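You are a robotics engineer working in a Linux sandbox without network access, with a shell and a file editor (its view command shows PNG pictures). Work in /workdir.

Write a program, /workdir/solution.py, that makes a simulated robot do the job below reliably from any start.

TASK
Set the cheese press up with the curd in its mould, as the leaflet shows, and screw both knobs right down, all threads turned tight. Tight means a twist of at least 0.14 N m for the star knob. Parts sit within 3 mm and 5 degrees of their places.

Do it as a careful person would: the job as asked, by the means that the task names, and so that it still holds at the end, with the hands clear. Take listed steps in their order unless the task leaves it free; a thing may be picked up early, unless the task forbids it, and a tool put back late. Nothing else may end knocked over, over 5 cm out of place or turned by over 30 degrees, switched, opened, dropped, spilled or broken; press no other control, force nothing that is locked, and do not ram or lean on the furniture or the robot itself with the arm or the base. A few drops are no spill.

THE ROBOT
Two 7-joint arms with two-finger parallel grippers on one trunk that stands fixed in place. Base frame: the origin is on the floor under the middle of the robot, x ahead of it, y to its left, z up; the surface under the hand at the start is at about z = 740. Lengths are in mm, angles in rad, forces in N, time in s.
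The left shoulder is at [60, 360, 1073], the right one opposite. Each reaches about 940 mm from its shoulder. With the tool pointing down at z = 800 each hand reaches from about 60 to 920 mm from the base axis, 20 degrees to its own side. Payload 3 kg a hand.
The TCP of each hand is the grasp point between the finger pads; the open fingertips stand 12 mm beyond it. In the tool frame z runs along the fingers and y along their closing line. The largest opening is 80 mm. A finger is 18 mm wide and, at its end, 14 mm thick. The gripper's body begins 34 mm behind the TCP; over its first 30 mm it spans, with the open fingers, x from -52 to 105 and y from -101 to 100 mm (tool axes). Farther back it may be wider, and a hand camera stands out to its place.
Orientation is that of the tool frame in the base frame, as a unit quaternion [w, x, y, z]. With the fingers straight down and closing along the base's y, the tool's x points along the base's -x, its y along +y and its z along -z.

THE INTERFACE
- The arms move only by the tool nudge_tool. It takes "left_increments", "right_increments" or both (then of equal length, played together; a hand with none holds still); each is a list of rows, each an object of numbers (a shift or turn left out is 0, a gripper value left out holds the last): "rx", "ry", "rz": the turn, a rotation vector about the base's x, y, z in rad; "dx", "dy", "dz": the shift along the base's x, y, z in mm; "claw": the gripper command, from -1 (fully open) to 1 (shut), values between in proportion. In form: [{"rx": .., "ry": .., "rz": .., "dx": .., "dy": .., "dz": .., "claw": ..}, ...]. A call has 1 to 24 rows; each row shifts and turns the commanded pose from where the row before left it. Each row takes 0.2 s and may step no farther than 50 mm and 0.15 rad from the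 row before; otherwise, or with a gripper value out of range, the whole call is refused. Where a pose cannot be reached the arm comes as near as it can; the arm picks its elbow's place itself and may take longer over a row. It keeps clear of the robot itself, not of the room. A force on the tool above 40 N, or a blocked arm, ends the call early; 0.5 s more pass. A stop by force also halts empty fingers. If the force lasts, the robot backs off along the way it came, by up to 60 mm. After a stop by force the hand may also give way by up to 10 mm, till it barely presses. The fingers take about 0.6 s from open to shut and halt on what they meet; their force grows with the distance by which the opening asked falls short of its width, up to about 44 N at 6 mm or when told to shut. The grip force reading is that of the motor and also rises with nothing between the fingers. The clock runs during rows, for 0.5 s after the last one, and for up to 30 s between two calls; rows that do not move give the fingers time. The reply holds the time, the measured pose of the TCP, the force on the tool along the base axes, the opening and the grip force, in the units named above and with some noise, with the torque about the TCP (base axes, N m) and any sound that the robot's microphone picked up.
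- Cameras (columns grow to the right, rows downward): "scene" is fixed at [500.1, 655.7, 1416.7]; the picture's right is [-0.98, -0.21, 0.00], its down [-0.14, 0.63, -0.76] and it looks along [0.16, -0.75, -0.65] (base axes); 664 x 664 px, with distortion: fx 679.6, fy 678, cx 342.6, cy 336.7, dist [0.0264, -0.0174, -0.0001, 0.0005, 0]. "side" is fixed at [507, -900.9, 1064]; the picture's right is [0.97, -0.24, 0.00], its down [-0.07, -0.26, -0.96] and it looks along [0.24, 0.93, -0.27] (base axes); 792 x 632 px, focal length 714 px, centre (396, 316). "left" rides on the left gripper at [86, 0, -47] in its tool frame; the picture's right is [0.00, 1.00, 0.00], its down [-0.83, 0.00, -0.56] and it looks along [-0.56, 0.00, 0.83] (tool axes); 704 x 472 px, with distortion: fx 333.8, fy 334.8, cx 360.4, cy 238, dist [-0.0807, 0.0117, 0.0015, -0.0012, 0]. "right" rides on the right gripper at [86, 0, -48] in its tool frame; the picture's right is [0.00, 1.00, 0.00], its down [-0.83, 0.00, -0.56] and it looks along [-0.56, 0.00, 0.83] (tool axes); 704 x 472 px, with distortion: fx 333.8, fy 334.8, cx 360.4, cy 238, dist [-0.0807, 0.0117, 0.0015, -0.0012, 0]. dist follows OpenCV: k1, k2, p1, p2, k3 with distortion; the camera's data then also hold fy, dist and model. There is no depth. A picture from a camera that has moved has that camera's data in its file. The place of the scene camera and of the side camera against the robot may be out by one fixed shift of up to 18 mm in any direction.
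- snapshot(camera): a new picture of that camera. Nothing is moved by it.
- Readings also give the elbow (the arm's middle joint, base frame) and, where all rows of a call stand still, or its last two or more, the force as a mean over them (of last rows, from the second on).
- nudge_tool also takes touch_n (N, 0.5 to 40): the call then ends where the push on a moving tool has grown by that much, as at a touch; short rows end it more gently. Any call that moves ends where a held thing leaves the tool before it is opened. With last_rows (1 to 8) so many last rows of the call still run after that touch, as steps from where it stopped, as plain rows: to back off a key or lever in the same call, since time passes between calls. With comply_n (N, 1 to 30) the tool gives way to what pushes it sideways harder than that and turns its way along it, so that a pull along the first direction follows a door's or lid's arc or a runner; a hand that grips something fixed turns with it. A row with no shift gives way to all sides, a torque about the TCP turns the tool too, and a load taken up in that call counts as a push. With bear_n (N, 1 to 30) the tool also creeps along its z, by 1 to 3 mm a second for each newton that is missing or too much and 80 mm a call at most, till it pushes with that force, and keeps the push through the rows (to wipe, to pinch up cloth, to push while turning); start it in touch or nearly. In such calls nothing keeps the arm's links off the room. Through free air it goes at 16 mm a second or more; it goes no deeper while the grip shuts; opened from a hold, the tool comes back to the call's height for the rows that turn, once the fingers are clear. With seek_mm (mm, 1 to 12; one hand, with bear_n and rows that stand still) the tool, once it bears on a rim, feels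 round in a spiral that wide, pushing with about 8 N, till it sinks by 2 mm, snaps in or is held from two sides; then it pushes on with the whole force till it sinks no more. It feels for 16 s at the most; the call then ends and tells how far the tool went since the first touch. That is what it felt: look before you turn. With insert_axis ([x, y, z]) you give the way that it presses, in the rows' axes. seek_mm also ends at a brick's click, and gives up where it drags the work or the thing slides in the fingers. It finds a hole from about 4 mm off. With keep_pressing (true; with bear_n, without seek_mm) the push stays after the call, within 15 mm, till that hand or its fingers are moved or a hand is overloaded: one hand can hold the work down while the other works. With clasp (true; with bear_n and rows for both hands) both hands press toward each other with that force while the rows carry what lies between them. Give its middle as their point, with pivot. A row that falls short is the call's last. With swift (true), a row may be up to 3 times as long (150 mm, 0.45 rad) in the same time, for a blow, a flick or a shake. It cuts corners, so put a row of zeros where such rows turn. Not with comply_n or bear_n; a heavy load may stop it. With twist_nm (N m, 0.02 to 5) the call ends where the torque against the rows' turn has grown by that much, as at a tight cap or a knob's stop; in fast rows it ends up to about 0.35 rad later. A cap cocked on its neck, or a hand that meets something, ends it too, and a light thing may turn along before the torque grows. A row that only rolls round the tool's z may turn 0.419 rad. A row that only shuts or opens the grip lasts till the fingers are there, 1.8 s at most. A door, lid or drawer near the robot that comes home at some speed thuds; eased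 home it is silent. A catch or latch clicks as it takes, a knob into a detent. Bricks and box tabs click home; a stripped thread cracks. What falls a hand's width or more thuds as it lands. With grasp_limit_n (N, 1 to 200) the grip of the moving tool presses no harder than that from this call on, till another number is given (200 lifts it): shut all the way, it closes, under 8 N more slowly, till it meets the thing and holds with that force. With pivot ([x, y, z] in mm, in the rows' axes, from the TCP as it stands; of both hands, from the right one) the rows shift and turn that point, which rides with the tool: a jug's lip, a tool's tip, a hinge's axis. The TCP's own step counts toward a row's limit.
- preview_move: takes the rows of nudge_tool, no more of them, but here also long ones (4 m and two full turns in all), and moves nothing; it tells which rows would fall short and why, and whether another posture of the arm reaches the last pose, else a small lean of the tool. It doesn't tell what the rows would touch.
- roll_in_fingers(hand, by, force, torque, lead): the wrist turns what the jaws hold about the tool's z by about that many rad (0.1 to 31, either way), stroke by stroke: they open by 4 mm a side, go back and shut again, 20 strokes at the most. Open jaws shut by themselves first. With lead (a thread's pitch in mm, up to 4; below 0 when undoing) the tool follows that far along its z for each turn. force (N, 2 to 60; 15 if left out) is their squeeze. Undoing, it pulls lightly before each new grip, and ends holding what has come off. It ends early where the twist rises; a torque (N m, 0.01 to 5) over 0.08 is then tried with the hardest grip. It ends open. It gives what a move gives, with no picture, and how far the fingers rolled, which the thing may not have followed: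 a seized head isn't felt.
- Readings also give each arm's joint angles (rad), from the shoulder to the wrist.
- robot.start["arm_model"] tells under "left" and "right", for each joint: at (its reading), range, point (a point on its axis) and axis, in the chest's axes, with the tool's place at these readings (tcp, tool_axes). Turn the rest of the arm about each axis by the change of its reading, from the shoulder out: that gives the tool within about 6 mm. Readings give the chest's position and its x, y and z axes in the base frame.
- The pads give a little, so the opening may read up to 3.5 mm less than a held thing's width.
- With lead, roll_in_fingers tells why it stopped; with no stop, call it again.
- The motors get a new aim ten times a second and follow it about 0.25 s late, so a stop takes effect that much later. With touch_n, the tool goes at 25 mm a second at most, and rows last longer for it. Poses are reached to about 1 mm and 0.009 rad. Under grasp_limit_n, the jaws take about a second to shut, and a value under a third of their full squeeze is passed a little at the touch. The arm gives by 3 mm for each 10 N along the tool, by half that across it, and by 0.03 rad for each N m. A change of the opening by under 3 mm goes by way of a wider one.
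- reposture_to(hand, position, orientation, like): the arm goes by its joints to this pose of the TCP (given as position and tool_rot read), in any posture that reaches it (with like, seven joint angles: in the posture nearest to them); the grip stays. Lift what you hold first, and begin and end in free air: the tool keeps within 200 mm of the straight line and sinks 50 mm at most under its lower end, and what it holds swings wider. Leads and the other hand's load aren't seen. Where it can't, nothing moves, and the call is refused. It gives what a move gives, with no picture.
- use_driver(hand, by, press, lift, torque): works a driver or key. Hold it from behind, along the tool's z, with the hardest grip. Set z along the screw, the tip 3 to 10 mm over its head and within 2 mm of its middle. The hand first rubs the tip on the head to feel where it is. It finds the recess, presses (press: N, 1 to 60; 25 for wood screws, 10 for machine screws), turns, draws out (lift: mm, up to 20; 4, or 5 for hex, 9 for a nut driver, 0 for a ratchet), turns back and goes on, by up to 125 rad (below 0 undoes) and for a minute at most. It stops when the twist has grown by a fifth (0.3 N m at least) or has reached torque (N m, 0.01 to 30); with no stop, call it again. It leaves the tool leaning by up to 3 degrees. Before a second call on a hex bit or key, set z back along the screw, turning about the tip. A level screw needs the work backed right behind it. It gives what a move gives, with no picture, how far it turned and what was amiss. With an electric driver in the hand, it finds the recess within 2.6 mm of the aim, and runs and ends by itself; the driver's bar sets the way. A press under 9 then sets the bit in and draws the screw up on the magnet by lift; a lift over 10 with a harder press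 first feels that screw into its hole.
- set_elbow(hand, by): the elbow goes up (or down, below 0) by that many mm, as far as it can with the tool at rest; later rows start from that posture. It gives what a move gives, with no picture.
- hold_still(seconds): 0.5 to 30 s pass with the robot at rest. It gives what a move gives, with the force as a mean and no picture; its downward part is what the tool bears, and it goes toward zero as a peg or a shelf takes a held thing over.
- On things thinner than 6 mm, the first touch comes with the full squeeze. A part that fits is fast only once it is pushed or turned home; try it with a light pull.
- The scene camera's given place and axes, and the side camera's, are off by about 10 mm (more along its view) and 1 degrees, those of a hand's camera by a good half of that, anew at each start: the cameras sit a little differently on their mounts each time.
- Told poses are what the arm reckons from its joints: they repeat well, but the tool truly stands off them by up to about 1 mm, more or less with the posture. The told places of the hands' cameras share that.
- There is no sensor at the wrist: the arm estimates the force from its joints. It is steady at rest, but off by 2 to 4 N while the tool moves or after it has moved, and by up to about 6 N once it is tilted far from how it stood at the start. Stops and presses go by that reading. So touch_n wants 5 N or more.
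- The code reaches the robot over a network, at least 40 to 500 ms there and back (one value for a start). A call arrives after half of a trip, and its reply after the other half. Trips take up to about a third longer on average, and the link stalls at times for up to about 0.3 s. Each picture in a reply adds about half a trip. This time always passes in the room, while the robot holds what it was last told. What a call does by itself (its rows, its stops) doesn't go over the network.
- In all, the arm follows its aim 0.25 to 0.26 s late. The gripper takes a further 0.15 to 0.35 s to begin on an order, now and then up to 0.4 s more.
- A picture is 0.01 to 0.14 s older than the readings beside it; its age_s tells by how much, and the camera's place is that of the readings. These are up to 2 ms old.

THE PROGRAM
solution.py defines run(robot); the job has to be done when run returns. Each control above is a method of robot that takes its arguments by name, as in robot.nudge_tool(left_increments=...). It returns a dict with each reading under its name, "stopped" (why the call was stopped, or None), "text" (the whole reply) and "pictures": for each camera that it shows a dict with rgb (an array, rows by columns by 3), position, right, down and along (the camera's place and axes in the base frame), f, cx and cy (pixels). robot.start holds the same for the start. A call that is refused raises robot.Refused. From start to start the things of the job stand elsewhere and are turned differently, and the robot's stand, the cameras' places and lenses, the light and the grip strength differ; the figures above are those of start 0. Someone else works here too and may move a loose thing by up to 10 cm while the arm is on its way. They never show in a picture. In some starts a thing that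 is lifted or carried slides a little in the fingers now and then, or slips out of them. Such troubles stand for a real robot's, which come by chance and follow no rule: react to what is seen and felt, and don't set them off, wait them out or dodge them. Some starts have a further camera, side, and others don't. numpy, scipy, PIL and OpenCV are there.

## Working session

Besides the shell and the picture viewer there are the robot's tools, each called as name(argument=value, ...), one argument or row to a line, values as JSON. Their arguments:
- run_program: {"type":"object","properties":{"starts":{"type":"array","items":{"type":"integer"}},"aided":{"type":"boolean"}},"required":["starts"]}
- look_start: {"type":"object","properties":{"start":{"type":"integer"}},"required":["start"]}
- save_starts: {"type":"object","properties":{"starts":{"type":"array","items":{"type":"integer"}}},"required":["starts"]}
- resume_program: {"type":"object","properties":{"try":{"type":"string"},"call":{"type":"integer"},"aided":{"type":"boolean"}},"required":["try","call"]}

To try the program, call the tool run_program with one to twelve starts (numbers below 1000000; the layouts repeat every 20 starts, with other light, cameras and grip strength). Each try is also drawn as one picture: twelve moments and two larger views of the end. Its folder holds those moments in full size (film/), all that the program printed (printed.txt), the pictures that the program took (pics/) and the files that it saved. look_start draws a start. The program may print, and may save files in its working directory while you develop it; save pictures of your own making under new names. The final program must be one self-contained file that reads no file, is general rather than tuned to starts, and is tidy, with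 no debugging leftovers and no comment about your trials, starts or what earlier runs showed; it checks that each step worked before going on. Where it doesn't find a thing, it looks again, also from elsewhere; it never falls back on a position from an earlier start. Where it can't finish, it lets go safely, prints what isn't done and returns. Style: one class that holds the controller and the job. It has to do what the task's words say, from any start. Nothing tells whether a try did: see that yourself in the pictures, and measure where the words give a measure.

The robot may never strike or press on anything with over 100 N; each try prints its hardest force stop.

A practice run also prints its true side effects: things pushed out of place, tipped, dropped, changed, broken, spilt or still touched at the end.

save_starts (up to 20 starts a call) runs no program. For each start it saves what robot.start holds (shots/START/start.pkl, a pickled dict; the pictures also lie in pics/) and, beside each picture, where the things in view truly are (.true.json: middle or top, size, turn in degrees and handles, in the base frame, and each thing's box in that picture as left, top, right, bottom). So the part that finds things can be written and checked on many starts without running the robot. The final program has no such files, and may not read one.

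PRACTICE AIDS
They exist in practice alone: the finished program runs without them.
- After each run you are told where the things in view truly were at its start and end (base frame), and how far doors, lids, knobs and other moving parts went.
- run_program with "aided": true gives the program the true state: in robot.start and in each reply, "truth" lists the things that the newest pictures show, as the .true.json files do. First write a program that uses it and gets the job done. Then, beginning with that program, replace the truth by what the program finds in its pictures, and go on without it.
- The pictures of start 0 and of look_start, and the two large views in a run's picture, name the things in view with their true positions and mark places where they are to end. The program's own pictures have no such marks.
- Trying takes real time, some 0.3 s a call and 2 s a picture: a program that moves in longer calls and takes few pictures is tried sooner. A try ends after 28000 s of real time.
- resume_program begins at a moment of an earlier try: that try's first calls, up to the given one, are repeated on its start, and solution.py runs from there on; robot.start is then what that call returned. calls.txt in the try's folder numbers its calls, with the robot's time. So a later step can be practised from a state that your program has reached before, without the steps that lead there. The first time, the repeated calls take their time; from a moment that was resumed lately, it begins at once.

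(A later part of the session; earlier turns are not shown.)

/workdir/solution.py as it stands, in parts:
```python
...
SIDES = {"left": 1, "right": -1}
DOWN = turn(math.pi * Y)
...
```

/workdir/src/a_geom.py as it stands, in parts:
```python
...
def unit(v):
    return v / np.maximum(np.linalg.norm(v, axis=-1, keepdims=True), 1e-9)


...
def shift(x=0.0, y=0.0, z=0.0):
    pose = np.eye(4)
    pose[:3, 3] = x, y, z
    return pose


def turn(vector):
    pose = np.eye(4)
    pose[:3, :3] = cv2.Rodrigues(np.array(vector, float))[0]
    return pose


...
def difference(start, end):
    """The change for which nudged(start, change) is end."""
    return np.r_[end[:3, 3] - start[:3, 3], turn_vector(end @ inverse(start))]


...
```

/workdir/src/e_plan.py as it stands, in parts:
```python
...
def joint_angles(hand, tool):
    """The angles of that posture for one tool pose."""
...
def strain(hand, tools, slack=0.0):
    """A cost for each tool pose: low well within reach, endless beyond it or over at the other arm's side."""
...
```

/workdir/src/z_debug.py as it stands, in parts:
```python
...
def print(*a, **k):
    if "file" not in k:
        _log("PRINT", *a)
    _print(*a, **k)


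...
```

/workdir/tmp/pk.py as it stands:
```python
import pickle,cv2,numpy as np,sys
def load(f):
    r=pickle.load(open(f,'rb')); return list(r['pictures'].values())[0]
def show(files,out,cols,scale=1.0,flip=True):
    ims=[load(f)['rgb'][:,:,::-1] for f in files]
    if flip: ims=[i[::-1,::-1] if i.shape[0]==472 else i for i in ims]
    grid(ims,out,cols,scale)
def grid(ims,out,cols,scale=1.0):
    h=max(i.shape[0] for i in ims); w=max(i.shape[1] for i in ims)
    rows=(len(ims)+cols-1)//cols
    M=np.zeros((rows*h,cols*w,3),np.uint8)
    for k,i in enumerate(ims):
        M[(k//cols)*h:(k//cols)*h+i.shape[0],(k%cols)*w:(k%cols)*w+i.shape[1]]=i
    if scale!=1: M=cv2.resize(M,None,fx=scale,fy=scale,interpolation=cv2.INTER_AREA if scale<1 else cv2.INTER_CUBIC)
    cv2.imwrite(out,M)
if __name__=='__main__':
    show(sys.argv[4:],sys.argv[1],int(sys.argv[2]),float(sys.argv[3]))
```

```bash
cd /workdir && sed -n 310,332p src/f_job.py; sed -n 66,82p src/d_detect.py; cat tmp/lay2.py tmp/dev.py tmp/fing.py tmp/rv.py; python3 tmp/lay2.py; cat tmp/o1.txt tmp/o2.txt
```

```text
        home[2, 3] += 1
        self.held = None

        def say(tag):
            r = self.reading
            _log("     ", tag, f"{turned / 6.283:.2f}", r[hand + "_position"], "F", r[hand + "_contact_force"], "T", r[hand + "_ft_torque"], "w", r[hand + "_grip_width"], r[hand + "_grip_force"], r["stopped"])
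        while turned < 16 * 2 * math.pi:
            fast = turned < 9 * 2 * math.pi
            if not fast and x > 0:
                self.reading = self.robot.roll_in_fingers(hand=hand, by=25, force=15, torque=0.25, lead=1.5)
                _log(self.reading["text"])
                break
            turned -= self.swing(hand, axis, -angle, PITCH * angle / 2 / math.pi, 0.3 if fast else 0.1, twist_nm=0.2 if fast else 0.12)
            say("turned")
            if self.reading["stopped"] and not fast:
                break
            self.open_to(hand, 46)
            angle = stroke
            self.swing(hand, axis, stroke, 0, 0.4)
            goal = raised(swung(home, axis, [stroke - first])[0], -PITCH * turned / 2 / math.pi)
            self.move(hand, nudged(self.tool(hand), np.r_[difference(self.tool(hand), goal)[:3], 0, 0, 0]))
            self.shut(hand, 15)
            say("shut  ")
    """The picture redrawn on a level plane, with the weight that each cell of it deserves."""
    x, y = np.meshgrid(*[np.arange(low + 1.5 * CELL, high, 4 * CELL) for low, high in (area[:2], area[2:])])
    points = carry(inverse(view.camera), np.stack([x, y, height + 0 * x], -1))
    weight = (points[..., 2] > 0.5 * np.abs(points[..., :2]).max(-1)) * (300 / np.linalg.norm(points, axis=-1)) ** 4
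    pixels, weight = (cv2.resize(a.astype(np.float32), None, fx=4, fy=4) for a in (project(view, points), weight))
    free = cv2.remap(beside_fingers(view), pixels, None, cv2.INTER_NEAREST)
    return sample(view, pixels), np.minimum(weight, 2) * cv2.erode(free, np.ones((3, 3), np.uint8))


def table_colour(views):
    """The colour of the bare table in these pictures: the middle one of their wood colours."""
    colours = np.vstack([log_colour(image)[weight > 0.2] for image, weight in
                         (from_above(view, TABLE, AREA) for view in views)])
    return np.median(colours[(colours[:, 1] > 0.12) & (colours[:, 2] > 0.15)], 0)


def plan_view(views, height, area):
from fing import *
AB={'base':'B','tray':'T','mould':'M','curd':'C','follower':'F','pusher':'P','oak bar':'O','spring':'s','red bar':'R','collar':'c','knob':'k'}
for s in range(20):
    o=[]
    for n,T,t in sorted(tposes(s),key=lambda e:list(SHAPES).index(e[0])):
        if n not in AB: continue
        o.append(f"{AB[n]}{T[0,3]:.0f},{T[1,3]:.0f}"+(f"@{heading(T)/DEG:.0f}" if n in('base','tray','oak bar','red bar') else '')+(f"t{t}" if t else ''))
    print(s,' '.join(o))
import sys,glob,pickle,os
sys.path.insert(0,'/workdir/tmp')
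from pk import grid
for _f in sorted(glob.glob('/workdir/src/[a-y]_*.py')): exec(compile(open(_f).read(),_f,'exec'))
np.set_printoptions(suppress=True,precision=3,linewidth=200)
if 'CAMERA_MOUNT' not in globals():
    CAMERA_MOUNT=shift(86,0,-47.5); CAMERA_MOUNT[:3,:3]=Rotation.from_matrix(np.array([[0,1,0],[-0.8269,0,-0.5624],[-0.5624,0,0.8269]]).T).as_matrix()
def loadv(f):
    r=pickle.load(open(f,'rb')); h,p=list(r['pictures'].items())[0]; st=r['read']
    v=make_view(h,p,st[h+'_position'],st[h+'_grip_width']); v.rgb=p['rgb']; v.f=f; v.told=np.array(p['position']); return v
def overlay(v,items,size=360,pad=12,box=None,gamma=0.75,raw=False):
    U=[]
    for shape,pose,bl in items:
        t=trace(v,shape,pose,bl,3)
        if t is not None:
            ok=(t.strength*np.exp(-0.5*(t.places/0.8)**2)).max(1); U.append(np.c_[t.pixels,ok])
    U=np.vstack(U) if U else np.array([[352,236,0.]])
    if box is None:
        lo=U[:,:2].min(0)-pad; hi=U[:,:2].max(0)+pad; c=(lo+hi)/2; s=(hi-lo).max()
    else: c=np.array(box[:2],float); s=box[2]
    k=size/s; A=np.array([[-k,0,size/2+k*c[0]],[0,-k,size/2+k*c[1]]])
    im=cv2.warpAffine((255*(v.rgb[:,:,::-1]/255.)**gamma).astype(np.uint8),A,(size,size),flags=cv2.INTER_CUBIC)
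    if not raw:
      for x,y,o in U:
        q=A@[x,y,1]; cv2.circle(im,(int(q[0]*16),int(q[1]*16)),14,(0,255,0) if o>0.4 else (255,0,255),-1,cv2.LINE_AA,4)
    return im
def truth(s):
    import json
    th={}
    for c in ['left','right','scene','side']:
        for t in json.load(open(f'/workdir/shots/{s%20}/pics/000_{c}.true.json'))['things']:
            if 'size' in t: th[(t['name'],tuple(t['centre']))]=t
    return list(th.values())
from dev import *
from scipy.spatial import cKDTree
NAME={'cheese press base':'base','whey tray':'tray','cheese mould':'mould','fresh curd':'curd','cheese follower':'follower','pusher block':'pusher','oak pressure bar':'oak bar','press spring':'spring','red cross bar':'red bar','brass collar':'collar','star knob':'knob','cheese mould board':'square board','press spring board':'peg board'}
def tposes(s):
    return [(NAME[t['name']],shift(*t['centre'])@turn(Z*(t['yaw']+30*('knob' in t['name']))*DEG)@shift(0,11 if 'tray' in t['name'] else 0,-t['size'][2]/2),t['tilt']) for t in truth(s) if t['name'] in NAME]
if __name__=='__main__':
  M0,E0,P0=pickle.load(open('tmp/dims.pkl','rb'))
  ims=[]
  for f in ['runs/004_start0/left3.pkl','runs/004_start0/left4.pkl']:
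    v=loadv(f); print(v.opening); w=v.opening/2; a=8.75
    ed=[]
    for s in(1,-1):
        for A,B in [((a,9.6,-7),(a,9.6,8)),((a,8.6,-7),(-a,8.6,-7)),((-a,.3,-7),(-a,8,-7)),((a-1,.5,11),(a-1,9,11)),((-a,0,-7),(-a,0,0)),((a,0,-7),(a,9,-7))]:
            ed.append(line((A[0],s*(w+A[1]),A[2]),(B[0],s*(w+B[1]),B[2]),1))
    sh=model(ed); C=inverse(nudged(CAMERA_MOUNT,np.r_[1.475,-0.029,2.441,-.0033,-.003,-.0078]))
    for s in(1,-1):
        c=project(v,carry(C,[0,s*(w+6),0])); ims.append(overlay(v,[(sh,C,[])],600,box=(c[0],c[1],130),gamma=.6))
  grid(ims,'tmp/m1.png',2)
from dev import *
import json
def load_run(run):
    d=glob.glob(f'/workdir/runs/{run}*')[0]; D=pickle.load(open(d+'/looks.pkl','rb')); D['dir']=d
    if D['bare'] is not None: D['bare']=np.unpackbits(D['bare'])[:MAP_SIZE.prod()]>0
    return D
def get(D,call):
    LL=[l for l in D['looks'] if 'view' in l]; k=[l['call'] for l in LL].index(call); L=LL[k]; v=Record(**L['view'])
    F=sorted([f for f in glob.glob(f"{D['dir']}/pics/*.png") if f.endswith(('left.png','right.png'))],key=lambda f:int(os.path.basename(f).split('_')[0])); f=F[len(F)-len(LL)+k]
    v.rgb=cv2.imread(f)[:,:,::-1]; im=cv2.transform(np.asarray(v.rgb,np.float32),OPPONENT); im[...,1:]=cv2.GaussianBlur(im[...,1:],(0,0),0.7); v.image=im
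    return v,Record(**L['state'])
def state(D,call):
    return Record(**[l for l in D['looks'] if l['call']<=call][-1]['state'])
def items(v,S,only=None):
    back=inverse(v.camera); T=[]
    for t in S.things:
        pose=v.tool@S.held.grip if S.held and t is S.held.part else t.pose
        if only is None or t.kind in only: T.append((SHAPES[t.kind],back@pose))
    return [(s,p,[fingers_in(v)]+[o for o in T if o[1] is not p]) for s,p in T]
def full(v,its,gamma=0.8):
    im=(255*(v.rgb[:,:,::-1]/255.)**gamma).astype(np.uint8).copy()
    for shape,pose,bl in its:
        t=trace(v,shape,pose,bl,3)
        if t is None: continue
        ok=(t.strength*np.exp(-0.5*(t.places/0.8)**2)).max(1)
        for (x,y),o in zip(t.pixels,ok): cv2.circle(im,(int(x*16),int(y*16)),12,(0,255,0) if o>0.4 else (255,0,255),-1,cv2.LINE_AA,4)
    return im[::-1,::-1]
if __name__=='__main__':
    D=load_run(sys.argv[1]); ims=[]
    for a in sys.argv[2:]:
        raw=a.endswith('r'); v,S=get(D,int(a.rstrip('r'))); ims.append(full(v,[] if raw else items(v,S)))
    grid(ims,'tmp/m1.png',min(2,len(ims)),1.0 if len(ims)<=4 else 0.75)
0 B603,-19@90 T810,290@-92 M858,148 C676,321 F568,177 P797,57 O922,-325@-175t3 s836,-440 s565,-230 R785,-315@-90 c672,-203 c718,-263 k570,-176 k611,-274t7
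1 B783,14@-179 T779,326@-45 M815,181 C571,251 F578,-47 P689,-111 O850,-315@-90 s645,-22 s716,-344 R785,-315@-90 c928,-303 c669,-398 k594,-146 k576,-319
2 B761,24@0 T866,328@172 M801,182 C683,342 F673,183 P624,-162 O947,-380@-115 s816,-110 s605,-81 R785,-315@-90 c605,-40 c777,-140 k565,-256 k650,-396
3 B771,-96@-89 T887,257@102t5 M766,143 C568,303 F587,16 P604,160t17 O919,-434@-147t3 s557,-328 s553,-110 R785,-367@-90 c564,-281 c696,-521 k601,-215 k635,-386
4 B651,-69@-10 T894,308@148t7 M837,171 C678,348 F639,72 P877,-45 O738,-497@-102t3 s844,-402 s668,-226 R566,-393@-77 c846,-251 c592,-193 k570,-255 k781,-349
5 B695,-115@36 T812,226@0 M843,92 C660,234 F694,87 P598,151 O851,-410@-90 s678,-485 s797,-561 R786,-411@-90 c746,-553 c560,-515 k734,-273 k578,-406
6 B765,-90@-90 T836,262@6 M866,96t12 C682,297 F623,-5 P878,-136 O917,-402@-24t4 s832,-497 s593,-346 R747,-447@-87 c591,-266 c648,-579 k650,-266 k622,-494
7 B795,54@-82 T838,393@-103 M748,233 C675,427 F578,403 P584,163 O792,-160@3 s603,78 s673,-378 R763,-310@-90 c826,-347 c681,-261 k574,-161 k563,-363
8 B718,5@92 T589,233@-110t4 M720,178 C675,377 F817,206 P603,390 O890,-316@129t5 s865,-92 s552,-280 R773,-262@-93 c651,-252 c693,-419 k572,-204 k626,-319
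9 B696,-60@-74 T890,318@-167t7 M797,188 C675,327 F572,134 P792,103t15 O831,-206@90 s882,-181 s751,-324 R785,-315@-90 c819,-472 c565,-292 k634,-302 k605,-375t6
10 B778,21@89 T891,367@-159t7 M855,222 C578,306 F588,87 P584,166 O592,-207@98t8 s690,-172 s778,-173 R675,-428@-24 c710,-249 c612,-66 k660,-225 k793,-278
11 B785,-83@97 T895,284@74t5 M843,117 C675,277 F608,156t11 P618,-177 O670,-526@-3 s859,-227 s672,-232 R785,-365@-90 c820,-492 c926,-346 k566,-289 k643,-374
12 B753,-43@3 T866,278@-126 M751,144 C687,319 F569,329 P579,-118 O911,-354@-161t4 s563,52 s549,-190 R785,-315@-90 c703,-475 c801,-455 k679,-207 k673,-263
13 B755,1@-177 T819,416@-93 M766,243 C686,449 F607,358t9 P632,159 O912,-204@-4t3 s796,-355 s809,101 R576,24@113 c570,-182 c665,-224 k720,-287 k582,-311
14 B767,158@-93 T824,509@87 M809,339 C649,522 F584,234 P615,142 O887,-175@81t11 s819,-118 s656,-29 R563,8@-74 c877,59 c665,-274 k622,-130 k794,-190
15 B686,75@7 T811,386@-92 M839,233 C677,417 F598,226t9 P599,464 O688,-420@21 s783,-112 s873,33 R845,-222@-174 c585,-117 c819,-107 k695,-74 k610,-240t7
16 B782,-47@-82 T808,263@80 M773,137 C675,312 F606,96t10 P680,207 O847,-315@-92 s673,56 s620,-10 R782,-313@-92 c635,-61 c614,-161 k627,-253 k606,-408t8
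17 B765,-40@-88 T719,197@119 M874,136t11 C575,270 F596,60 P877,32 O905,-349@147t4 s557,-381 s581,-425 R785,-315@-90 c788,-181 c625,-191t25 k561,-272 k665,-310
18 B680,-106@167 T835,230@87 M734,45 C680,222 F601,100 P629,-256 O889,-510@-111t8 s787,-518 s884,-205 R669,-574@-178 c671,-421 c648,-469 k568,-256 k565,-352
19 B759,12@64 T903,300@91t5 M701,202 C675,377 F598,282t9 P590,63 O893,-350@91t14 s611,-101 s737,-423 R785,-265@-90 c675,-247 c604,-377 k570,-152 k570,-285
0 7s tra:L6@770,260>L2 mou:L6<18@730,240>L0 cur:L2 fol:L0 pus:L3<-6 oak:R7<18d52 spr:R1 spr:R1<6 red:R0 col:R1<12 col:R0 kno:R2<6(l2<-0,240) kno:R2(l2<-0,240)
1 15s tra:L5<-10 mou:L1<-6 cur:L3<-6 fol:L1<-6 pus:L1<-12 oak:R9<18d17 spr:R9<42 spr:R1 red:R1<12 col:R11<36 col:R0 kno:TOWl4[-128.   31.]-9>L0(l2<-0,240) kno:R0(r2<-0,240)
2 33s tra:L7<-10 mou:L0<-6 cur:L2<6 fol:L1<6 pus:L0<-6 oak:TOWl32[-35.  19.]-7>TOWl30[-50.   6.]0>TOWl29[-25.   3.]0>TOWl29[20. -3.]0>TOWl29[-20.   3.]0>TOWl29[20. -3.]0>LOOP spr:R1 spr:R3<12 red:R0 col:R0 col:R1<12 kno:R0(r2<-0,240) kno:R1<12(l2<-0,240)
3 9s tra:L11<20@630,-80>R4 mou:L4@630,-140>R0 cur:L6@610,-140>R2 fol:R0 pus:R0 oak:R13<-24@630,-560>R2<6d32 spr:R3<-6 spr:R1<6 red:R0 col:R1<12 col:R0 kno:R1<12(r5<-18,120) kno:R0(r2<-0,240)
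4 71s tra:L10<20@750,240>L3<-10 mou:L1<-6 cur:L2 fol:L0 pus:TOWr27[ 6. 11.]5>TOWr27[  3. -13.]-5>TOWr27[ 6. 11.]5>TOWr27[-19.  -3.]2>TOWr27[  3. -12.]-5>TOWr27[20. -3.]0>LOOP oak:R2<12d24 spr:R1 spr:R1<6 red:R0<6 col:R0 col:R1<12 kno:R0(l2<-0,240) kno:R0(r2<-0,240)
5 5s tra:L2 mou:L6<-12 cur:L3<-6 fol:R1<6 pus:R0 oak:R8<12d24 spr:R1 spr:R1 red:R0 col:R0 col:R0 kno:R3<12(r2<-0,240) kno:R0(r2<-0,240)
6 17s tra:L7 mou:L10<30@570,200>R0 cur:L6@570,-60>R2 fol:R0 pus:TOWr9[-112.    7.]-44>R10<-30@790,-260>R0 oak:R7<18d52 spr:R1 spr:R1<6 red:R0 col:R0 col:R0 kno:R0<6(r2<-0,240) kno:R0(l2<-0,240)
7 9s tra:L4 mou:L3<-6 cur:L3<-6 fol:L1<-6 pus:L1<-6 oak:R9@610,-40>L5<-6d45 spr:L1 spr:R3<18 red:R6@630,-40>L2<-12 col:R4<30 col:R2<18 kno:L0(l2<-0,240) kno:R1<18(r8<-24,120)
8 17s tra:L7<-10 mou:L0 cur:L2 fol:L1<-6 pus:L0 oak:R11<-18d49 spr:TOWl9[33. 33.]-13>R8<30 spr:R5<24 red:R1<-6 col:R0 col:R2<24 kno:R0(r2<-0,240) kno:R3<24(l2<-0,240)
9 7s tra:L12<20@690,200>L4 mou:L0 cur:L2 fol:L0 pus:L6<30@690,180>L0 oak:R7<18d33 spr:R11<42 spr:R1 red:R0 col:R0<6 col:R0<6 kno:R0(r2<-0,240) kno:R2(r2<-0,240)
10 6s tra:L9<-20@770,320>L2 mou:L4<-6 cur:L3<-6 fol:L1<-6 pus:L1<-6 oak:L5<-12d48 spr:R2<6 spr:L3<24 red:R3<-12 col:R0<6 col:R3<24 kno:R0<6(r4<-0,240) kno:R3<24(l3<-0,240)
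11 18s tra:L9<20@590,0>R2 mou:L7<-18@630,-100>R1 cur:L6@570,60>R2<-6 fol:R1<-6 pus:R0<6 oak:R6<18d12 spr:TOWr6[-25.  18.]9>R4<18 spr:R2<12 red:R0 col:R7<30 col:R3<18 kno:R0(r2<-0,240) kno:R0<6(l2<-0,240)
12 6s tra:L8@790,280>L3<10 mou:L3<6 cur:L3<6 fol:L1<6 pus:R0 oak:R7<-18d52 spr:L1 spr:R4<24 red:R0 col:R0 col:R2<24 kno:R0(l2<-0,240) kno:R2<24(r10<-24,60)
13 5s tra:L6 mou:L1<-6 cur:L2<6 fol:L0<6 pus:L0<6 oak:R7<18d52 spr:L7<42 spr:R1 red:R0<6 col:R3<30 col:L0 kno:R3<24(l12<-24,60) kno:R0(r2<-0,240)
14 134s tra:L6 mou:L0 cur:L2 fol:L0 pus:L0 oak:TOWl29[-7. 16.]3>TOWl29[ -4. -19.]-2>TOWl29[-8. 16.]3>TOWl29[ -8. -16.]-3>TOWl29[-8. 16.]3>TOWl29[12. -3.]5>LOOP spr:L1 spr:R4<18 red:L0 col:TOWl27[ -6. -16.]-3>TOWl27[ 7. 16.]-3>TOWl27[-12.  -4.]-5>TOWl27[12.  9.]-5>TOWl27[-6. 17.]3>TOWl27[-12.  -2.]5>LOOP col:R1<18 kno:L0(l2<-0,240) kno:R1<18(l2<-0,240)
15 69s tra:L5<-10 mou:L1<6 cur:L2 fol:L0<6 pus:L0 oak:R2<12d24 spr:R1 spr:TOWl28[-17.  15.]-7>TOWl28[-4. 12.]-5>TOWl28[-16.  -7.]3>TOWl28[ 10. -11.]-5>TOWl28[  9. -12.]-5>TOWr28[-14.  11.]-3>LOOP red:R1<6 col:R0 col:R1<12 kno:R2<6(r2<-0,240) kno:R2<12(l2<-0,240)
16 52s tra:TOWr6[-19.   2.]-8>TOWl6[ 0. 25.]0>TOWr6[-11. -10.]-5>TOWr6[15.  3.]7>TOWr6[-15.   3.]-7>TOWr6[  3. -19.]2>LOOP mou:L3<-6 cur:L4<-6 fol:R0 pus:L2<-6 oak:R8d40 spr:L2<-6 spr:R1 red:R0 col:L0<6 col:R0 kno:R1<12(l3<-0,240) kno:R3<24(r2<-0,240)
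17 15s tra:L7<-10 mou:L9<30@570,180>R0 cur:L5<-6 fol:R1<-6 pus:TOWl13[-112.  -11.]44>L15<36@750,140>L0 oak:R7<18d50 spr:R1<6 spr:R1 red:R0 col:R1<-18 col:R2<24 kno:R0<6(l2<-0,240) kno:R0(r2<-0,240)
18 33s tra:TOWr4[ -7. -14.]-7>L11<-10 mou:L1 cur:L2<6 fol:R0 pus:R0 oak:DRAG[-36. 168.]n15>R4<-6d30 spr:TOWr7[ 9. 49.]22>R5<36 spr:R1 red:R0 col:R0 col:R0 kno:R0(r2<-0,240) kno:R0<6(l2<-0,240)
19 55s tra:L9<-20 mou:L1 cur:L2<6 fol:L1<6 pus:L0<6 oak:TOWl29[-12.  11.]7>TOWl29[-7. 13.]5>TOWl29[-13.   0.]5>TOWl29[-16.  -1.]7>TOWl29[-10.  11.]5>TOWr29[ 11. -10.]5>LOOP spr:R1 spr:R2<18 red:R0 col:R0 col:R1<12 kno:R0(r2<-0,240) kno:R1<12(l2<-0,240)
```

View /workdir/start0/pics/000_scene.png

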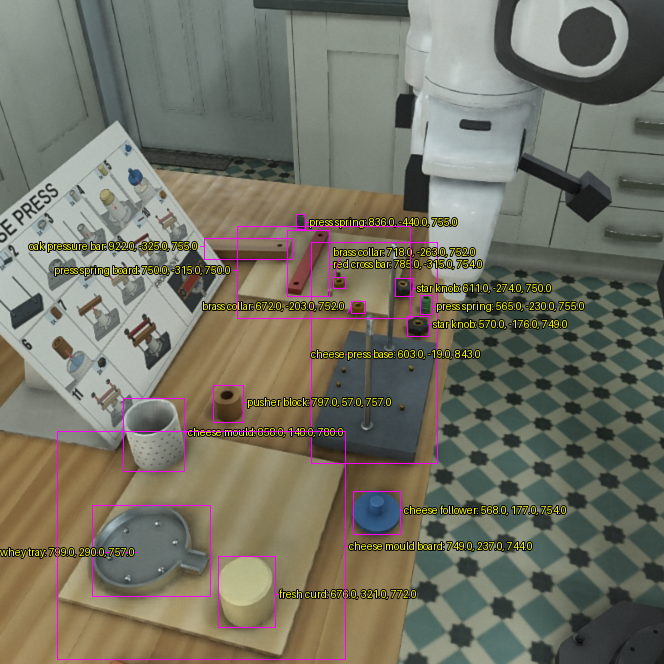

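```bash
cd /workdir && grep -n -A60 "stroke" runs/009_start0/log.txt | cut -c1-190 | tail -42; grep -A3 "let go" runs/009_start0/log.txt | grep -v "^--" | grep -v "==" | cut -c1-150 | head -40
```

```text
253-[508]       turned 4.34 [601.8, -98.3, 947.5] F [-2.4, -5.3, -1.4] T [0.22, -0.14, -0.05] w 34.5 12.8 None
254-[512]     shut w 34.8 g 12.9
255-[512]       shut   4.34 [602.9, -99.2, 948.2] F [-2.0, -3.9, -2.3] T [0.09, -0.04, -0.08] w 34.8 12.9 None
256-[513]       turned 5.01 [602.0, -97.3, 947.2] F [-2.7, -4.3, -2.0] T [0.14, -0.09, -0.07] w 34.8 12.1 None
257-[517]     shut w 34.8 g 12.7
258-[517]       shut   5.01 [603.0, -99.1, 947.1] F [-1.6, -3.6, -2.6] T [0.01, -0.16, -0.08] w 34.8 12.7 None
259-[518]       turned 5.67 [601.9, -97.3, 946.5] F [1.6, -1.9, -3.0] T [-0.06, -0.06, -0.15] w 34.8 12.0 None
260-[522]     shut w 34.5 g 12.2
261-[522]       shut   5.67 [602.6, -98.8, 945.7] F [-0.3, -0.2, -1.9] T [-0.08, 0.05, -0.13] w 34.5 12.2 None
262-[523]   ! nudge_tool stopped in row 11 (right hand): the torque grew by the amount asked; the commanded pose is now the measured one [] [601.4, -98.5, 945.1] F [-2.4, -3.1, -2.3] w 33.8
263-[523]       turned 6.12 [601.4, -98.5, 945.1] F [-2.4, -3.1, -2.3] T [0.35, 0.31, -0.36] w 33.8 11.7 stopped in row 11 (right hand): the torque grew by the amount asked; the commanded po
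264-[527]     shut w 33.5 g 12.8
265-[527]       shut   6.12 [601.9, -98.4, 945.2] F [-0.9, -0.1, -0.5] T [0.04, -0.15, -0.2] w 33.5 12.8 None
266-[528]   ! nudge_tool stopped in row 3 (right hand): the torque grew by the amount asked; the commanded pose is now the measured one [] [602.0, -98.3, 945.3] F [-2.1, 1.2, -1.8] w 34.5
267-[528]       turned 7.16 [602.0, -98.3, 945.3] F [-2.1, 1.2, -1.8] T [0.13, -0.19, -0.13] w 34.5 16.5 stopped in row 3 (right hand): the torque grew by the amount asked; the commanded pos
268-[532]     shut w 34.8 g 11.9
269-[532]       shut   7.16 [601.4, -98.5, 944.0] F [-5.0, -1.8, -1.0] T [0.11, -0.17, -0.18] w 34.8 11.9 None
270-[533]   ! nudge_tool stopped in row 3 (right hand): the torque grew by the amount asked; the commanded pose is now the measured one [] [601.9, -96.3, 943.9] F [-0.8, 0.6, 0.2] w 33.8
271-[533]       turned 8.21 [601.9, -96.3, 943.9] F [-0.8, 0.6, 0.2] T [0.09, 0.13, -0.02] w 33.8 12.7 stopped in row 3 (right hand): the torque grew by the amount asked; the commanded pose 
272-[537]     shut w 34.5 g 12.5
273-[537]       shut   8.21 [601.2, -98.4, 943.3] F [-5.1, -2.5, -0.6] T [0.14, -0.11, -0.1] w 34.5 12.5 None
274-[538]   ! nudge_tool stopped in row 3 (right hand): the torque grew by the amount asked; the commanded pose is now the measured one [] [602.1, -96.2, 943.2] F [-1.8, -0.4, -2.6] w 34.2
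275-[538]       turned 9.29 [602.1, -96.2, 943.2] F [-1.8, -0.4, -2.6] T [0.2, -0.19, 0.03] w 34.2 14.0 stopped in row 3 (right hand): the torque grew by the amount asked; the commanded pose
276-[542]     shut w 34.5 g 12.5
277-[542]       shut   9.29 [601.2, -98.6, 940.2] F [-4.3, -1.6, -2.8] T [0.04, 0.03, 0.02] w 34.5 12.5 None
278-[543]   ! nudge_tool stopped in row 2 (right hand): the torque grew by the amount asked; the commanded pose is now the measured one [] [601.3, -98.7, 940.1] F [-3.3, -0.6, -1.8] w 34.5
279-[543]       turned 10.29 [601.3, -98.7, 940.1] F [-3.3, -0.6, -1.8] T [0.12, -0.02, 0.06] w 34.5 12.3 stopped in row 2 (right hand): the torque grew by the amount asked; the commanded po
280-[543]     let go [-80.   -0.  181.6] h-0.0 t0.0 F [-3.3, -0.6, -1.8]
281-[547]     fit_standing knob n1 0.25 [-0.38  1.97 -1.19][-0.8 -0.4  1.5]
282-[547] == knob 80.0 t=980.6 cpu=38
283-[547]     plan_move knob right cost 0.4 lean 6 open 54 spot None
284-[548]   short right [-10.24 174.79 142.  ][   8.5    4.2 -107.4] goal [ 610.14 -274.09  832.9 ] stretch [462.8] roll [-0.15] q [-0.705, 1.724, 1.876, 1.915, -1.58, 1.82, -3.641]
285-[551]   short right [-11.94 173.89 141.4 ][   8.2    3.7 -106.9] goal [ 610.14 -274.09  832.9 ] stretch [462.8] roll [-0.15] q [-0.707, 1.717, 1.873, 1.918, -1.576, 1.822, -3.648]
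286-[553]     sure knob [ 608.1 -269.   740. ] h-37.8 t1.6 0.22 0.86 False
287-[553]   search knob
288-[556]   short right [-55.99 -66.74 -44.91][ -9.7  -8.4 -62.5] goal [ 653.99  -33.36 1019.21] stretch [654.41] roll [0.74] q [-0.707, 1.717, 1.873, 1.918, -1.574, 1.822, -3.646]
289-[560]   short right [-58.22  91.44 -44.91][  -5.4  -13.5 -116.6] goal [ 656.22 -191.54 1019.21] stretch [617.06] roll [-0.27] q [-0.707, 1.717, 1.873, 1.918, -1.574, 1.822, -3.646]
290-[563]   short right [-211.7   199.9    -8.25][ -1.   -1.9 -82.7] goal [ 809.7  -300.    982.55] stretch [700.77] roll [0.08] q [-0.707, 1.717, 1.873, 1.918, -1.574, 1.822, -3.646]
291-[566]   short right [-70.12 359.9  -44.91][ -8.4 -10.3 -82.4] goal [ 668.12 -460.   1019.21] stretch [616.41] roll [-0.14] q [-0.707, 1.717, 1.873, 1.918, -1.574, 1.822, -3.646]
292-[568]     sure knob [ 951.4 -221.7  742.3] h-23.7 t0.1 0.34 0.75 False
293-[571]   short right [107.4 439.  -65.7][  4.1   3.6 -82.6] goal [ 490. -540. 1040.] stretch [416.27] roll [-0.4] q [-0.71, 1.719, 1.873, 1.922, -1.574, 1.822, -3.646]
294-[584]     sure knob [ 930.2 -155.5  740.3] h-25.1 t0.4 0.32 0.49 False
[49]     let go [ 299.7 -186.6    8.4] h30.2 t0.2 F [-0.9, 1.5, -1.2]
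[51]     plan_move tray left cost 1.6 lean -0 open 17 spot None
[57]     sure tray [790.9 280.3 747.9] h120.3 t0.1 0.82 0.66 True
[80]     let go [ 0.4  0.2 24.4] h0.0 t0.3 F [0.8, 0.2, -0.5]
[84]     fit_standing tray n1 0.87 [-0.09 -0.05  0.28][0.1 0.1 0. ]
[84]     plan_move mould left cost 5.5 lean -18 open 80 spot [790.  240.  747.7] h0.0 t0.0
[103]     let go [ 260.4 -186.3    7.7] h-99.8 t0.4 F [0.0, 0.5, 0.8]
[105]     plan_move mould left cost 0.0 lean -0 open 80 spot None
[110]     sure mould [789.9 240.3 747.3] h-10.0 t0.1 0.75 0.65 True
[133]     let go [ 0.1 -0.4 27.7] h-150.0 t0.2 F [-1.5, -1.1, -0.2]
[137]     fit_standing mould n1 0.72 [ 0.13 -0.04 -0.1 ][-0.  0. -0.]
[137]     plan_move curd left cost 1.8 lean -0 open 74 spot None
[165]     let go [ 0.5  0.1 56.8] h-140.0 t0.2 F [-0.4, -1.4, -0.2]
[169]     fit_standing curd n1 0.76 [-0.95  0.69 -0.41][ 0.3  0.2 -0. ]
[169]     plan_move follower left cost 0.3 lean -0 open 36 spot None
[197]     let go [ 0.5 -0.1 79.8] h-120.2 t0.4 F [0.2, -1.4, 1.1]
[201]     fit_standing follower n1 0.80 [-1.08  1.19  1.13][ 0.2  0.3 -0. ]
[201]     plan_move pusher left cost 2.2 lean -6 open 55.6 spot None
[227]     let go [ 1.   0.3 84.4] h-79.6 t0.5 F [-0.4, 0.4, -0.3]
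[231]     fit_standing pusher n1 0.85 [-0.33  0.44  0.25][-0.1  0.   0. ]
[231]     plan_move oak bar right cost 9.5 lean -18 open 70 spot [570. 300. 740.] h75.0 t0.0
[254]     let go [318.6  32.9   0. ] h-14.6 t0.3 F [-1.5, -1.0, -3.0]
[256]     plan_move oak bar left cost 2.2 lean 9 open 70 spot None
[263]     sure oak bar [569.8 298.6 739. ] h75.4 t0.3 0.86 0.20 True
[289]     let go [  0.6  -0.4 146.2] h-179.9 t0.2 F [-0.1, 0.0, -1.1]
[293]     fit_standing oak bar n1 0.89 [ 0.45 -0.1   0.99][-0.1  0.1 -0.1]
[293]     plan_move spring right cost 0.9 lean -0 open 35.6 spot None
[321]     let go [-79.8  -0.2 149.4] h-120.1 t0.4 F [4.3, 1.3, 0.4]
[325]     fit_standing spring n1 0.74 [-1.81 -0.12  2.42][-0.1 -2.2 -0. ]
[325]     plan_move spring right cost 1.2 lean 6 open 35.6 spot None
[353]     let go [ 79.6   0.8 149.1] h150.2 t0.1 F [-2.7, -2.8, -1.6]
[357]     fit_standing spring n1 0.76 [0.29 0.21 2.06][ 0.5 -1.1  0. ]
[357]     plan_move red bar right cost 0.1 lean -0 open 54 spot None
[387]     let go [  0.2  -0.3 166.5] h-179.9 t0.3 F [-1.2, 0.1, -2.5]
[391]     fit_standing red bar n1 0.84 [0.71 0.06 1.65][-0.1 -0.3  0. ]
[391]     plan_move collar right cost 0.3 lean 6 open 42 spot None
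[417]     let go [-79.5   0.  177.9] h-170.1 t0.3 F [-0.2, -1.7, -2.5]
[421]     fit_standing collar n1 0.81 [0.12 0.35 0.59][0.2 0.2 0. ]
[421]     plan_move collar right cost 0.1 lean -0 open 42 spot None
[447]     let go [ 79.9   0.1 179.3] h-99.7 t0.3 F [-1.7, -0.1, -1.4]
```

```bash
cd /workdir && cat > tmp/q.py <<'E'
from dev import *
print(np.array(joint_angles('right',shift(579.1,-261.6,995)@DOWN)),[0.101,0.035,0.087,2.234,-0.003,0.873,0.19])
print(np.array(joint_angles('left',shift(507.4,141.2,1092.6)@DOWN)),[0.356,-0.164,0.094,2.199,0.017,1.107,0.442])
S=pickle.load(open('shots/0/start.pkl','rb')); M=S['arm_model']
def fk(hand,q):
    m=M[hand]; T=np.eye(4)
    J=m['joints']
    for j,a in zip(J,q):
        p=np.array(j['point'],float); T=T@shift(*p)@turn(unit(np.array(j['axis'],float))*(a-j['at']))@shift(*-p)
    t=shift(*m['tcp']); t[:3,:3]=np.array(m['tool_axes']).T
    return shift(0,0,1073)@T@t
print(M['left'].keys())
rng=np.random.default_rng(0)
for hand in SIDES:
  for k in range(6):
    t=shift(rng.uniform(550,800),SIDES[hand]*rng.uniform(-50,450),rng.uniform(760,1000))@turn(np.r_[rng.uniform(-.4,.4,2),0])@turn(rng.uniform(-2,2)*Z)@DOWN
    q=joint_angles(hand,t); print(hand,np.array(q),difference(t,fk(hand,q)),strain(hand,t[None]))
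E
python3 tmp/q.py
```

```text
[ 0.187  0.035  0.     2.236 -0.     0.871  0.187] [0.101, 0.035, 0.087, 2.234, -0.003, 0.873, 0.19]
[ 0.455 -0.164  0.     2.2   -0.     1.105  0.455] [0.356, -0.164, 0.094, 2.199, 0.017, 1.107, 0.442]
dict_keys(['at', 'range', 'point', 'axis', 'slides', 'tcp', 'tool_axes'])Traceback (most recent call last):
  File "/workdir/tmp/q.py", line 17, in <module>
    q=joint_angles(hand,t); print(hand,np.array(q),difference(t,fk(hand,q)),strain(hand,t[None]))
                                                                ~~^^^^^^^^
  File "/workdir/tmp/q.py", line 7, in fk
    J=m['joints']
      ~^^^^^^^^^^
KeyError: 'joints'
```

```bash
cd /workdir && python3 - <<'E'
import re
s=open('tmp/q.py').read()
s=s.replace("""    J=m['joints']
    for j,a in zip(J,q):
        p=np.array(j['point'],float); T=T@shift(*p)@turn(unit(np.array(j['axis'],float))*(a-j['at']))@shift(*-p)""","""    for p,ax,at,a in zip(m['point'],m['axis'],m['at'],q):
        p=np.array(p,float); T=T@shift(*p)@turn(unit(np.array(ax,float))*(a-at))@shift(*-p)""")
s=s.replace("print(M['left'].keys())","print(M['left'])")
open('tmp/q.py','w').write(s)
E
python3 tmp/q.py; sed -n 228,252p runs/009_start0/log.txt | cut -c1-150
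```

```text
[ 0.187  0.035  0.     2.236 -0.     0.871  0.187] [0.101, 0.035, 0.087, 2.234, -0.003, 0.873, 0.19]
[ 0.455 -0.164  0.     2.2   -0.     1.105  0.455] [0.356, -0.164, 0.094, 2.199, 0.017, 1.107, 0.442]
{'at': [0.35552, -0.16476, 0.09442, 2.19981, 0.01693, 1.10689, 0.44157], 'range': [[-2.86234, 2.86234], [-1.72788, 1.72788], [-2.86234, 2.86234], [0.10472, 3.03687], [-2.86234, 2.86234], [-0.57596, 3.12414], [-3.64774, 2.07694]], 'point': [[60.0, 360.0, 0.0], [60.0, 360.0, 0.0], [11.4, 378.0, 311.7], [84.6, 342.6, 325.2], [427.9, 179.0, 226.8], [427.9, 179.0, 226.8], [507.4, 141.5, 119.7]], 'axis': [[0.0, 0.0, -1.0], [0.348, 0.9375, 0.0], [0.1538, -0.0571, -0.9864], [0.4337, 0.9009, 0.0155], [-0.8084, 0.3814, 0.4483], [0.4269, 0.9043, 0.0004], [0.0008, -0.0008, 1.0]], 'slides': [False, False, False, False, False, False, False], 'tcp': [507.3, 141.6, 19.7], 'tool_axes': [[-1.0, -0.0005, 0.0008], [-0.0005, 1.0, 0.0008], [-0.0008, 0.0008, -1.0]]}
left [0.308 0.98  0.    1.347 0.53  1.013 1.629] [-0.036 -0.069 -0.104 -0.    -0.    -0.   ] [1.329]
left [ 0.153  0.671  0.     1.534 -0.316  1.263 -1.69 ] [ 0.016  0.031 -0.149  0.     0.     0.   ] [0.991]
left [0.419 1.226 0.    0.467 0.354 1.613 0.57 ] [-29.534  13.175  -3.071  -0.      0.      0.   ] [inf]
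left [0.289 0.679 0.    1.929 0.555 0.657 0.413] [-0.011 -0.24  -0.05  -0.001 -0.    -0.001] [0.554]
left [ 0.412  0.678  0.     1.238 -0.289  1.526  1.071] [-0.012  0.005 -0.15   0.     0.     0.   ] [0.886]
left [ 0.345  0.864  0.     1.484 -0.207  0.883 -0.274] [-0.024  0.053 -0.14   0.     0.     0.   ] [0.17]
right [-0.028  0.308  0.     1.878 -0.136  1.014  0.76 ] [ 0.071 -0.037 -0.259 -0.    -0.    -0.   ] [0.117]
right [ 0.365  0.6    0.     1.89   0.594  0.39  -0.654] [ 0.191  1.193  0.201  0.005 -0.002  0.003] [0.744]
right [ 0.05   0.216  0.     2.082 -0.207  1.167  1.929] [ 0.009 -0.064 -0.227 -0.    -0.    -0.   ] [inf]
right [0.536 0.526 0.    1.993 0.297 0.328 2.06 ] [-0.14   0.443 -0.146  0.002  0.     0.001] [inf]
right [ 0.484  0.732  0.     1.852 -0.048  0.385 -0.161] [ 0.014  0.009 -0.233 -0.    -0.    -0.   ] [0.155]
right [-0.049  0.392  0.     2.159 -0.485  0.742 -1.371] [ 0.044 -0.134 -0.185 -0.001 -0.    -0.   ] [0.609]
[470]     fit_held knob 0.76 [0.05 0.06 0.02][-0.   0.1  0. ]
[470]     fit_standing base n1 0.79 [-0.4  -0.51  0.16][-0.1 -0.  -0.1]
[470]     fit_rod_tops 0.59 [0.   0.35 0.1 ][-0.  0.  0.]
[474]     fit_held knob 0.77 [ 0.02 -0.   -0.01][0. 0. 0.]
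[474]     fit_standing base n2 0.77 [ 0.02 -0.54  0.01][-0.1  0.  -0.1]
[474]     fit_rod_tops 0.52 [0.07 0.51 0.05][0. 0. 0.]
[477]    stroke 119.99999999999999 239.99999999999997
[478]       turned 0.33 [601.9, -98.0, 953.3] F [0.3, -0.1, 4.0] T [-0.06, 0.19, 0.01] w 34.0 44.2 None
[482]     shut w 34.8 g 11.9
[482]       shut   0.33 [602.4, -98.7, 954.5] F [-1.6, -2.3, -2.8] T [0.31, -0.18, 0.01] w 34.8 11.9 None
[483]       turned 1.00 [601.9, -97.8, 953.3] F [-3.8, 3.7, -0.5] T [0.01, 0.09, -0.08] w 34.8 12.3 None
[487]     shut w 34.8 g 12.3
[487]       shut   1.00 [602.4, -98.6, 953.0] F [1.2, -2.1, -2.7] T [0.14, 0.05, -0.05] w 34.8 12.3 None
[488]       turned 1.67 [601.8, -98.0, 952.1] F [-4.2, -1.5, -1.5] T [0.21, -0.09, 0.01] w 34.8 12.5 None
[492]     shut w 34.8 g 12.8
[492]       shut   1.67 [602.7, -98.9, 951.7] F [-0.1, -1.7, -1.8] T [0.13, 0.02, -0.01] w 34.8 12.8 None
[493]       turned 2.34 [601.9, -97.5, 950.8] F [-1.1, 1.0, -1.4] T [-0.03, 0.0, -0.11] w 34.8 13.4 None
[497]     shut w 34.8 g 13.0
[497]       shut   2.34 [602.5, -99.1, 950.9] F [-1.9, -2.3, -2.2] T [0.41, 0.0, -0.08] w 34.8 13.0 None
[498]       turned 3.00 [601.9, -97.7, 949.9] F [-1.2, -4.8, 1.3] T [0.22, 0.09, -0.22] w 34.8 12.8 None
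[502]     shut w 34.8 g 12.7
[502]       shut   3.00 [602.6, -98.7, 950.4] F [-0.6, 0.3, -3.2] T [-0.05, -0.09, -0.09] w 34.8 12.7 None
[503]       turned 3.67 [602.1, -98.0, 949.5] F [-1.6, 0.3, -2.0] T [0.04, -0.1, -0.21] w 34.8 12.1 None
[507]     shut w 34.8 g 12.1
[507]       shut   3.67 [602.0, -99.0, 948.3] F [-1.4, -1.3, -1.8] T [0.18, -0.22, -0.07] w 34.8 12.1 None
```

```bash
cd /workdir && ls runs/009_start0 | head -20; grep -v "^\s*$" runs/009_start0/calls.txt | sed -n 520,530p | cut -c1-260; cat tmp/diag.py | head -60
```

```text
bare.png
calls.txt
film
film.png
log.txt
looks.pkl
pics
printed.txt
solution.py
520 932.2 s nudge_tool
521 933.3 s nudge_tool
522 935.3 s nudge_tool
523 938.7 s nudge_tool
524 940.1 s nudge_tool
525 943.3 s nudge_tool
526 944.3 s nudge_tool
527 946.6 s nudge_tool
528 947.9 s nudge_tool
529 949.8 s nudge_tool
530 952.4 s nudge_tool
from plan1 import *
def stage(s,upto):
    O,bare=world(s); base=[t for t in O if t.kind=='base'][0]; done=[]
    for i,(k,x) in enumerate(ORDER):
        seat=base.pose@shift(x,0,HANDLING[k].seat)
        part=min([t for t in O if t.kind==k and not any(t is d for d in done)],key=lambda t:np.linalg.norm(t.pose[:2,3]-seat[:2,3]))
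        if i==upto: return O,bare,base,part,seat
        part.pose=seat; done.append(part)
def parts_of(maps,hand,tools,opening):
    arm=posture(hand,tools)
    frames=[np.stack([*axes,arm.wrist],2) for axes in ((arm.ahead,tools[:,:3,2],arm.inner),(arm.inner,np.cross(arm.forearm,arm.inner),-arm.forearm))]
    G=[(spread_out(tools,finger_points(opening)),1,0),(spread_out(tools,HAND),3,1),(spread_out(frames[0],WRIST),4,2),(spread_out(frames[1],FOREARM),4,2)]
    return np.array([(maps[l][map_cells(p)]-p[...,2]).max(1)+g for p,g,l in G]).T
def dense(maps,kind,pose,opening,give,top=2):
    G=[];how=HANDLING[kind]
    if kind.endswith('bar'):
        for al,le,sk,tu in itertools.product(range(-84,85,12),range(-48,49,6),range(-48,49,8),(0,180)): G.append((turn(tu*DEG*Z)@shift(al)@turn(sk*DEG*Z)@grip_pose(how.tips,le*DEG),(al,le,sk,tu)))
    elif kind=='tray':
        for a,sd,le in itertools.product(range(-70,251,5),(-1,1),range(-42,43,6)): G.append((turn(a*DEG*Z)@shift(50.5)@turn(sd*math.pi/2*Z)@grip_pose(how.tips,le*DEG),(a,sd,le)))
        for sd,le in itertools.product((-1,1),range(-42,43,6)): G.append((shift(0,-63)@turn(sd*math.pi/2*Z)@grip_pose(1.5,le*DEG),('spout',sd,le)))
    else:
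        for le,tu in itertools.product(range(-57,58,3),range(0,360,5)): G.append((turn(tu*DEG*Z)@grip_pose(how.tips,le*DEG),(le,tu)))
    T=pose@np.array([g for g,_ in G])
    for hand in SIDES:
        arm=posture(hand,T); ok=np.flatnonzero((arm.stretch<730)&(np.minimum(arm.roll-ROLL_RANGE[0],ROLL_RANGE[1]-arm.roll)>0.1))
        if not len(ok): print('   ',hand,'out of reach',arm.stretch.min().round()); continue
        N=np.vstack([parts_of(maps,hand,T[c],opening) for c in np.array_split(ok,len(ok)//300+1)])
        v=np.maximum(N.max(1)-give,0)+np.maximum(arm.stretch[ok]-700,0)*0.1+np.maximum(arm.stretch[ok]-716,0)*2+0.01*np.array([abs(G[i][1][2]) if kind.endswith('bar') else 0 for i in ok])*10
        for j in np.argsort(v)[:top]: print('   ',hand,G[ok[j]][1],'stretch %.0f'%arm.stretch[ok[j]],'needs',N[j].round(0),'give',give,'nfree',(v<1.7).sum())
if __name__=='__main__':
  for s,i in [(2,5),(14,5),(18,5),(19,5),(4,4),(6,4),(17,4),(8,6),(11,6),(15,7),(14,9),(17,9),(16,0)]:
    O,bare,base,part,seat=stage(s,i); k=part.kind; print(s,k,part.pose[:3,3].round())
    op=80 if k.endswith('bar') else HANDLING[k].width+10
    dense(relief(O),k,part.pose,op,SHAPES[k].height-HANDLING[k].tips-4.5,1)
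    if k=='tray': print(' seat'); dense(relief([t for t in O if t is not part]),k,seat,10,5,4); dense(relief([t for t in O if t is not part]),k,seat,29,5,2)
```

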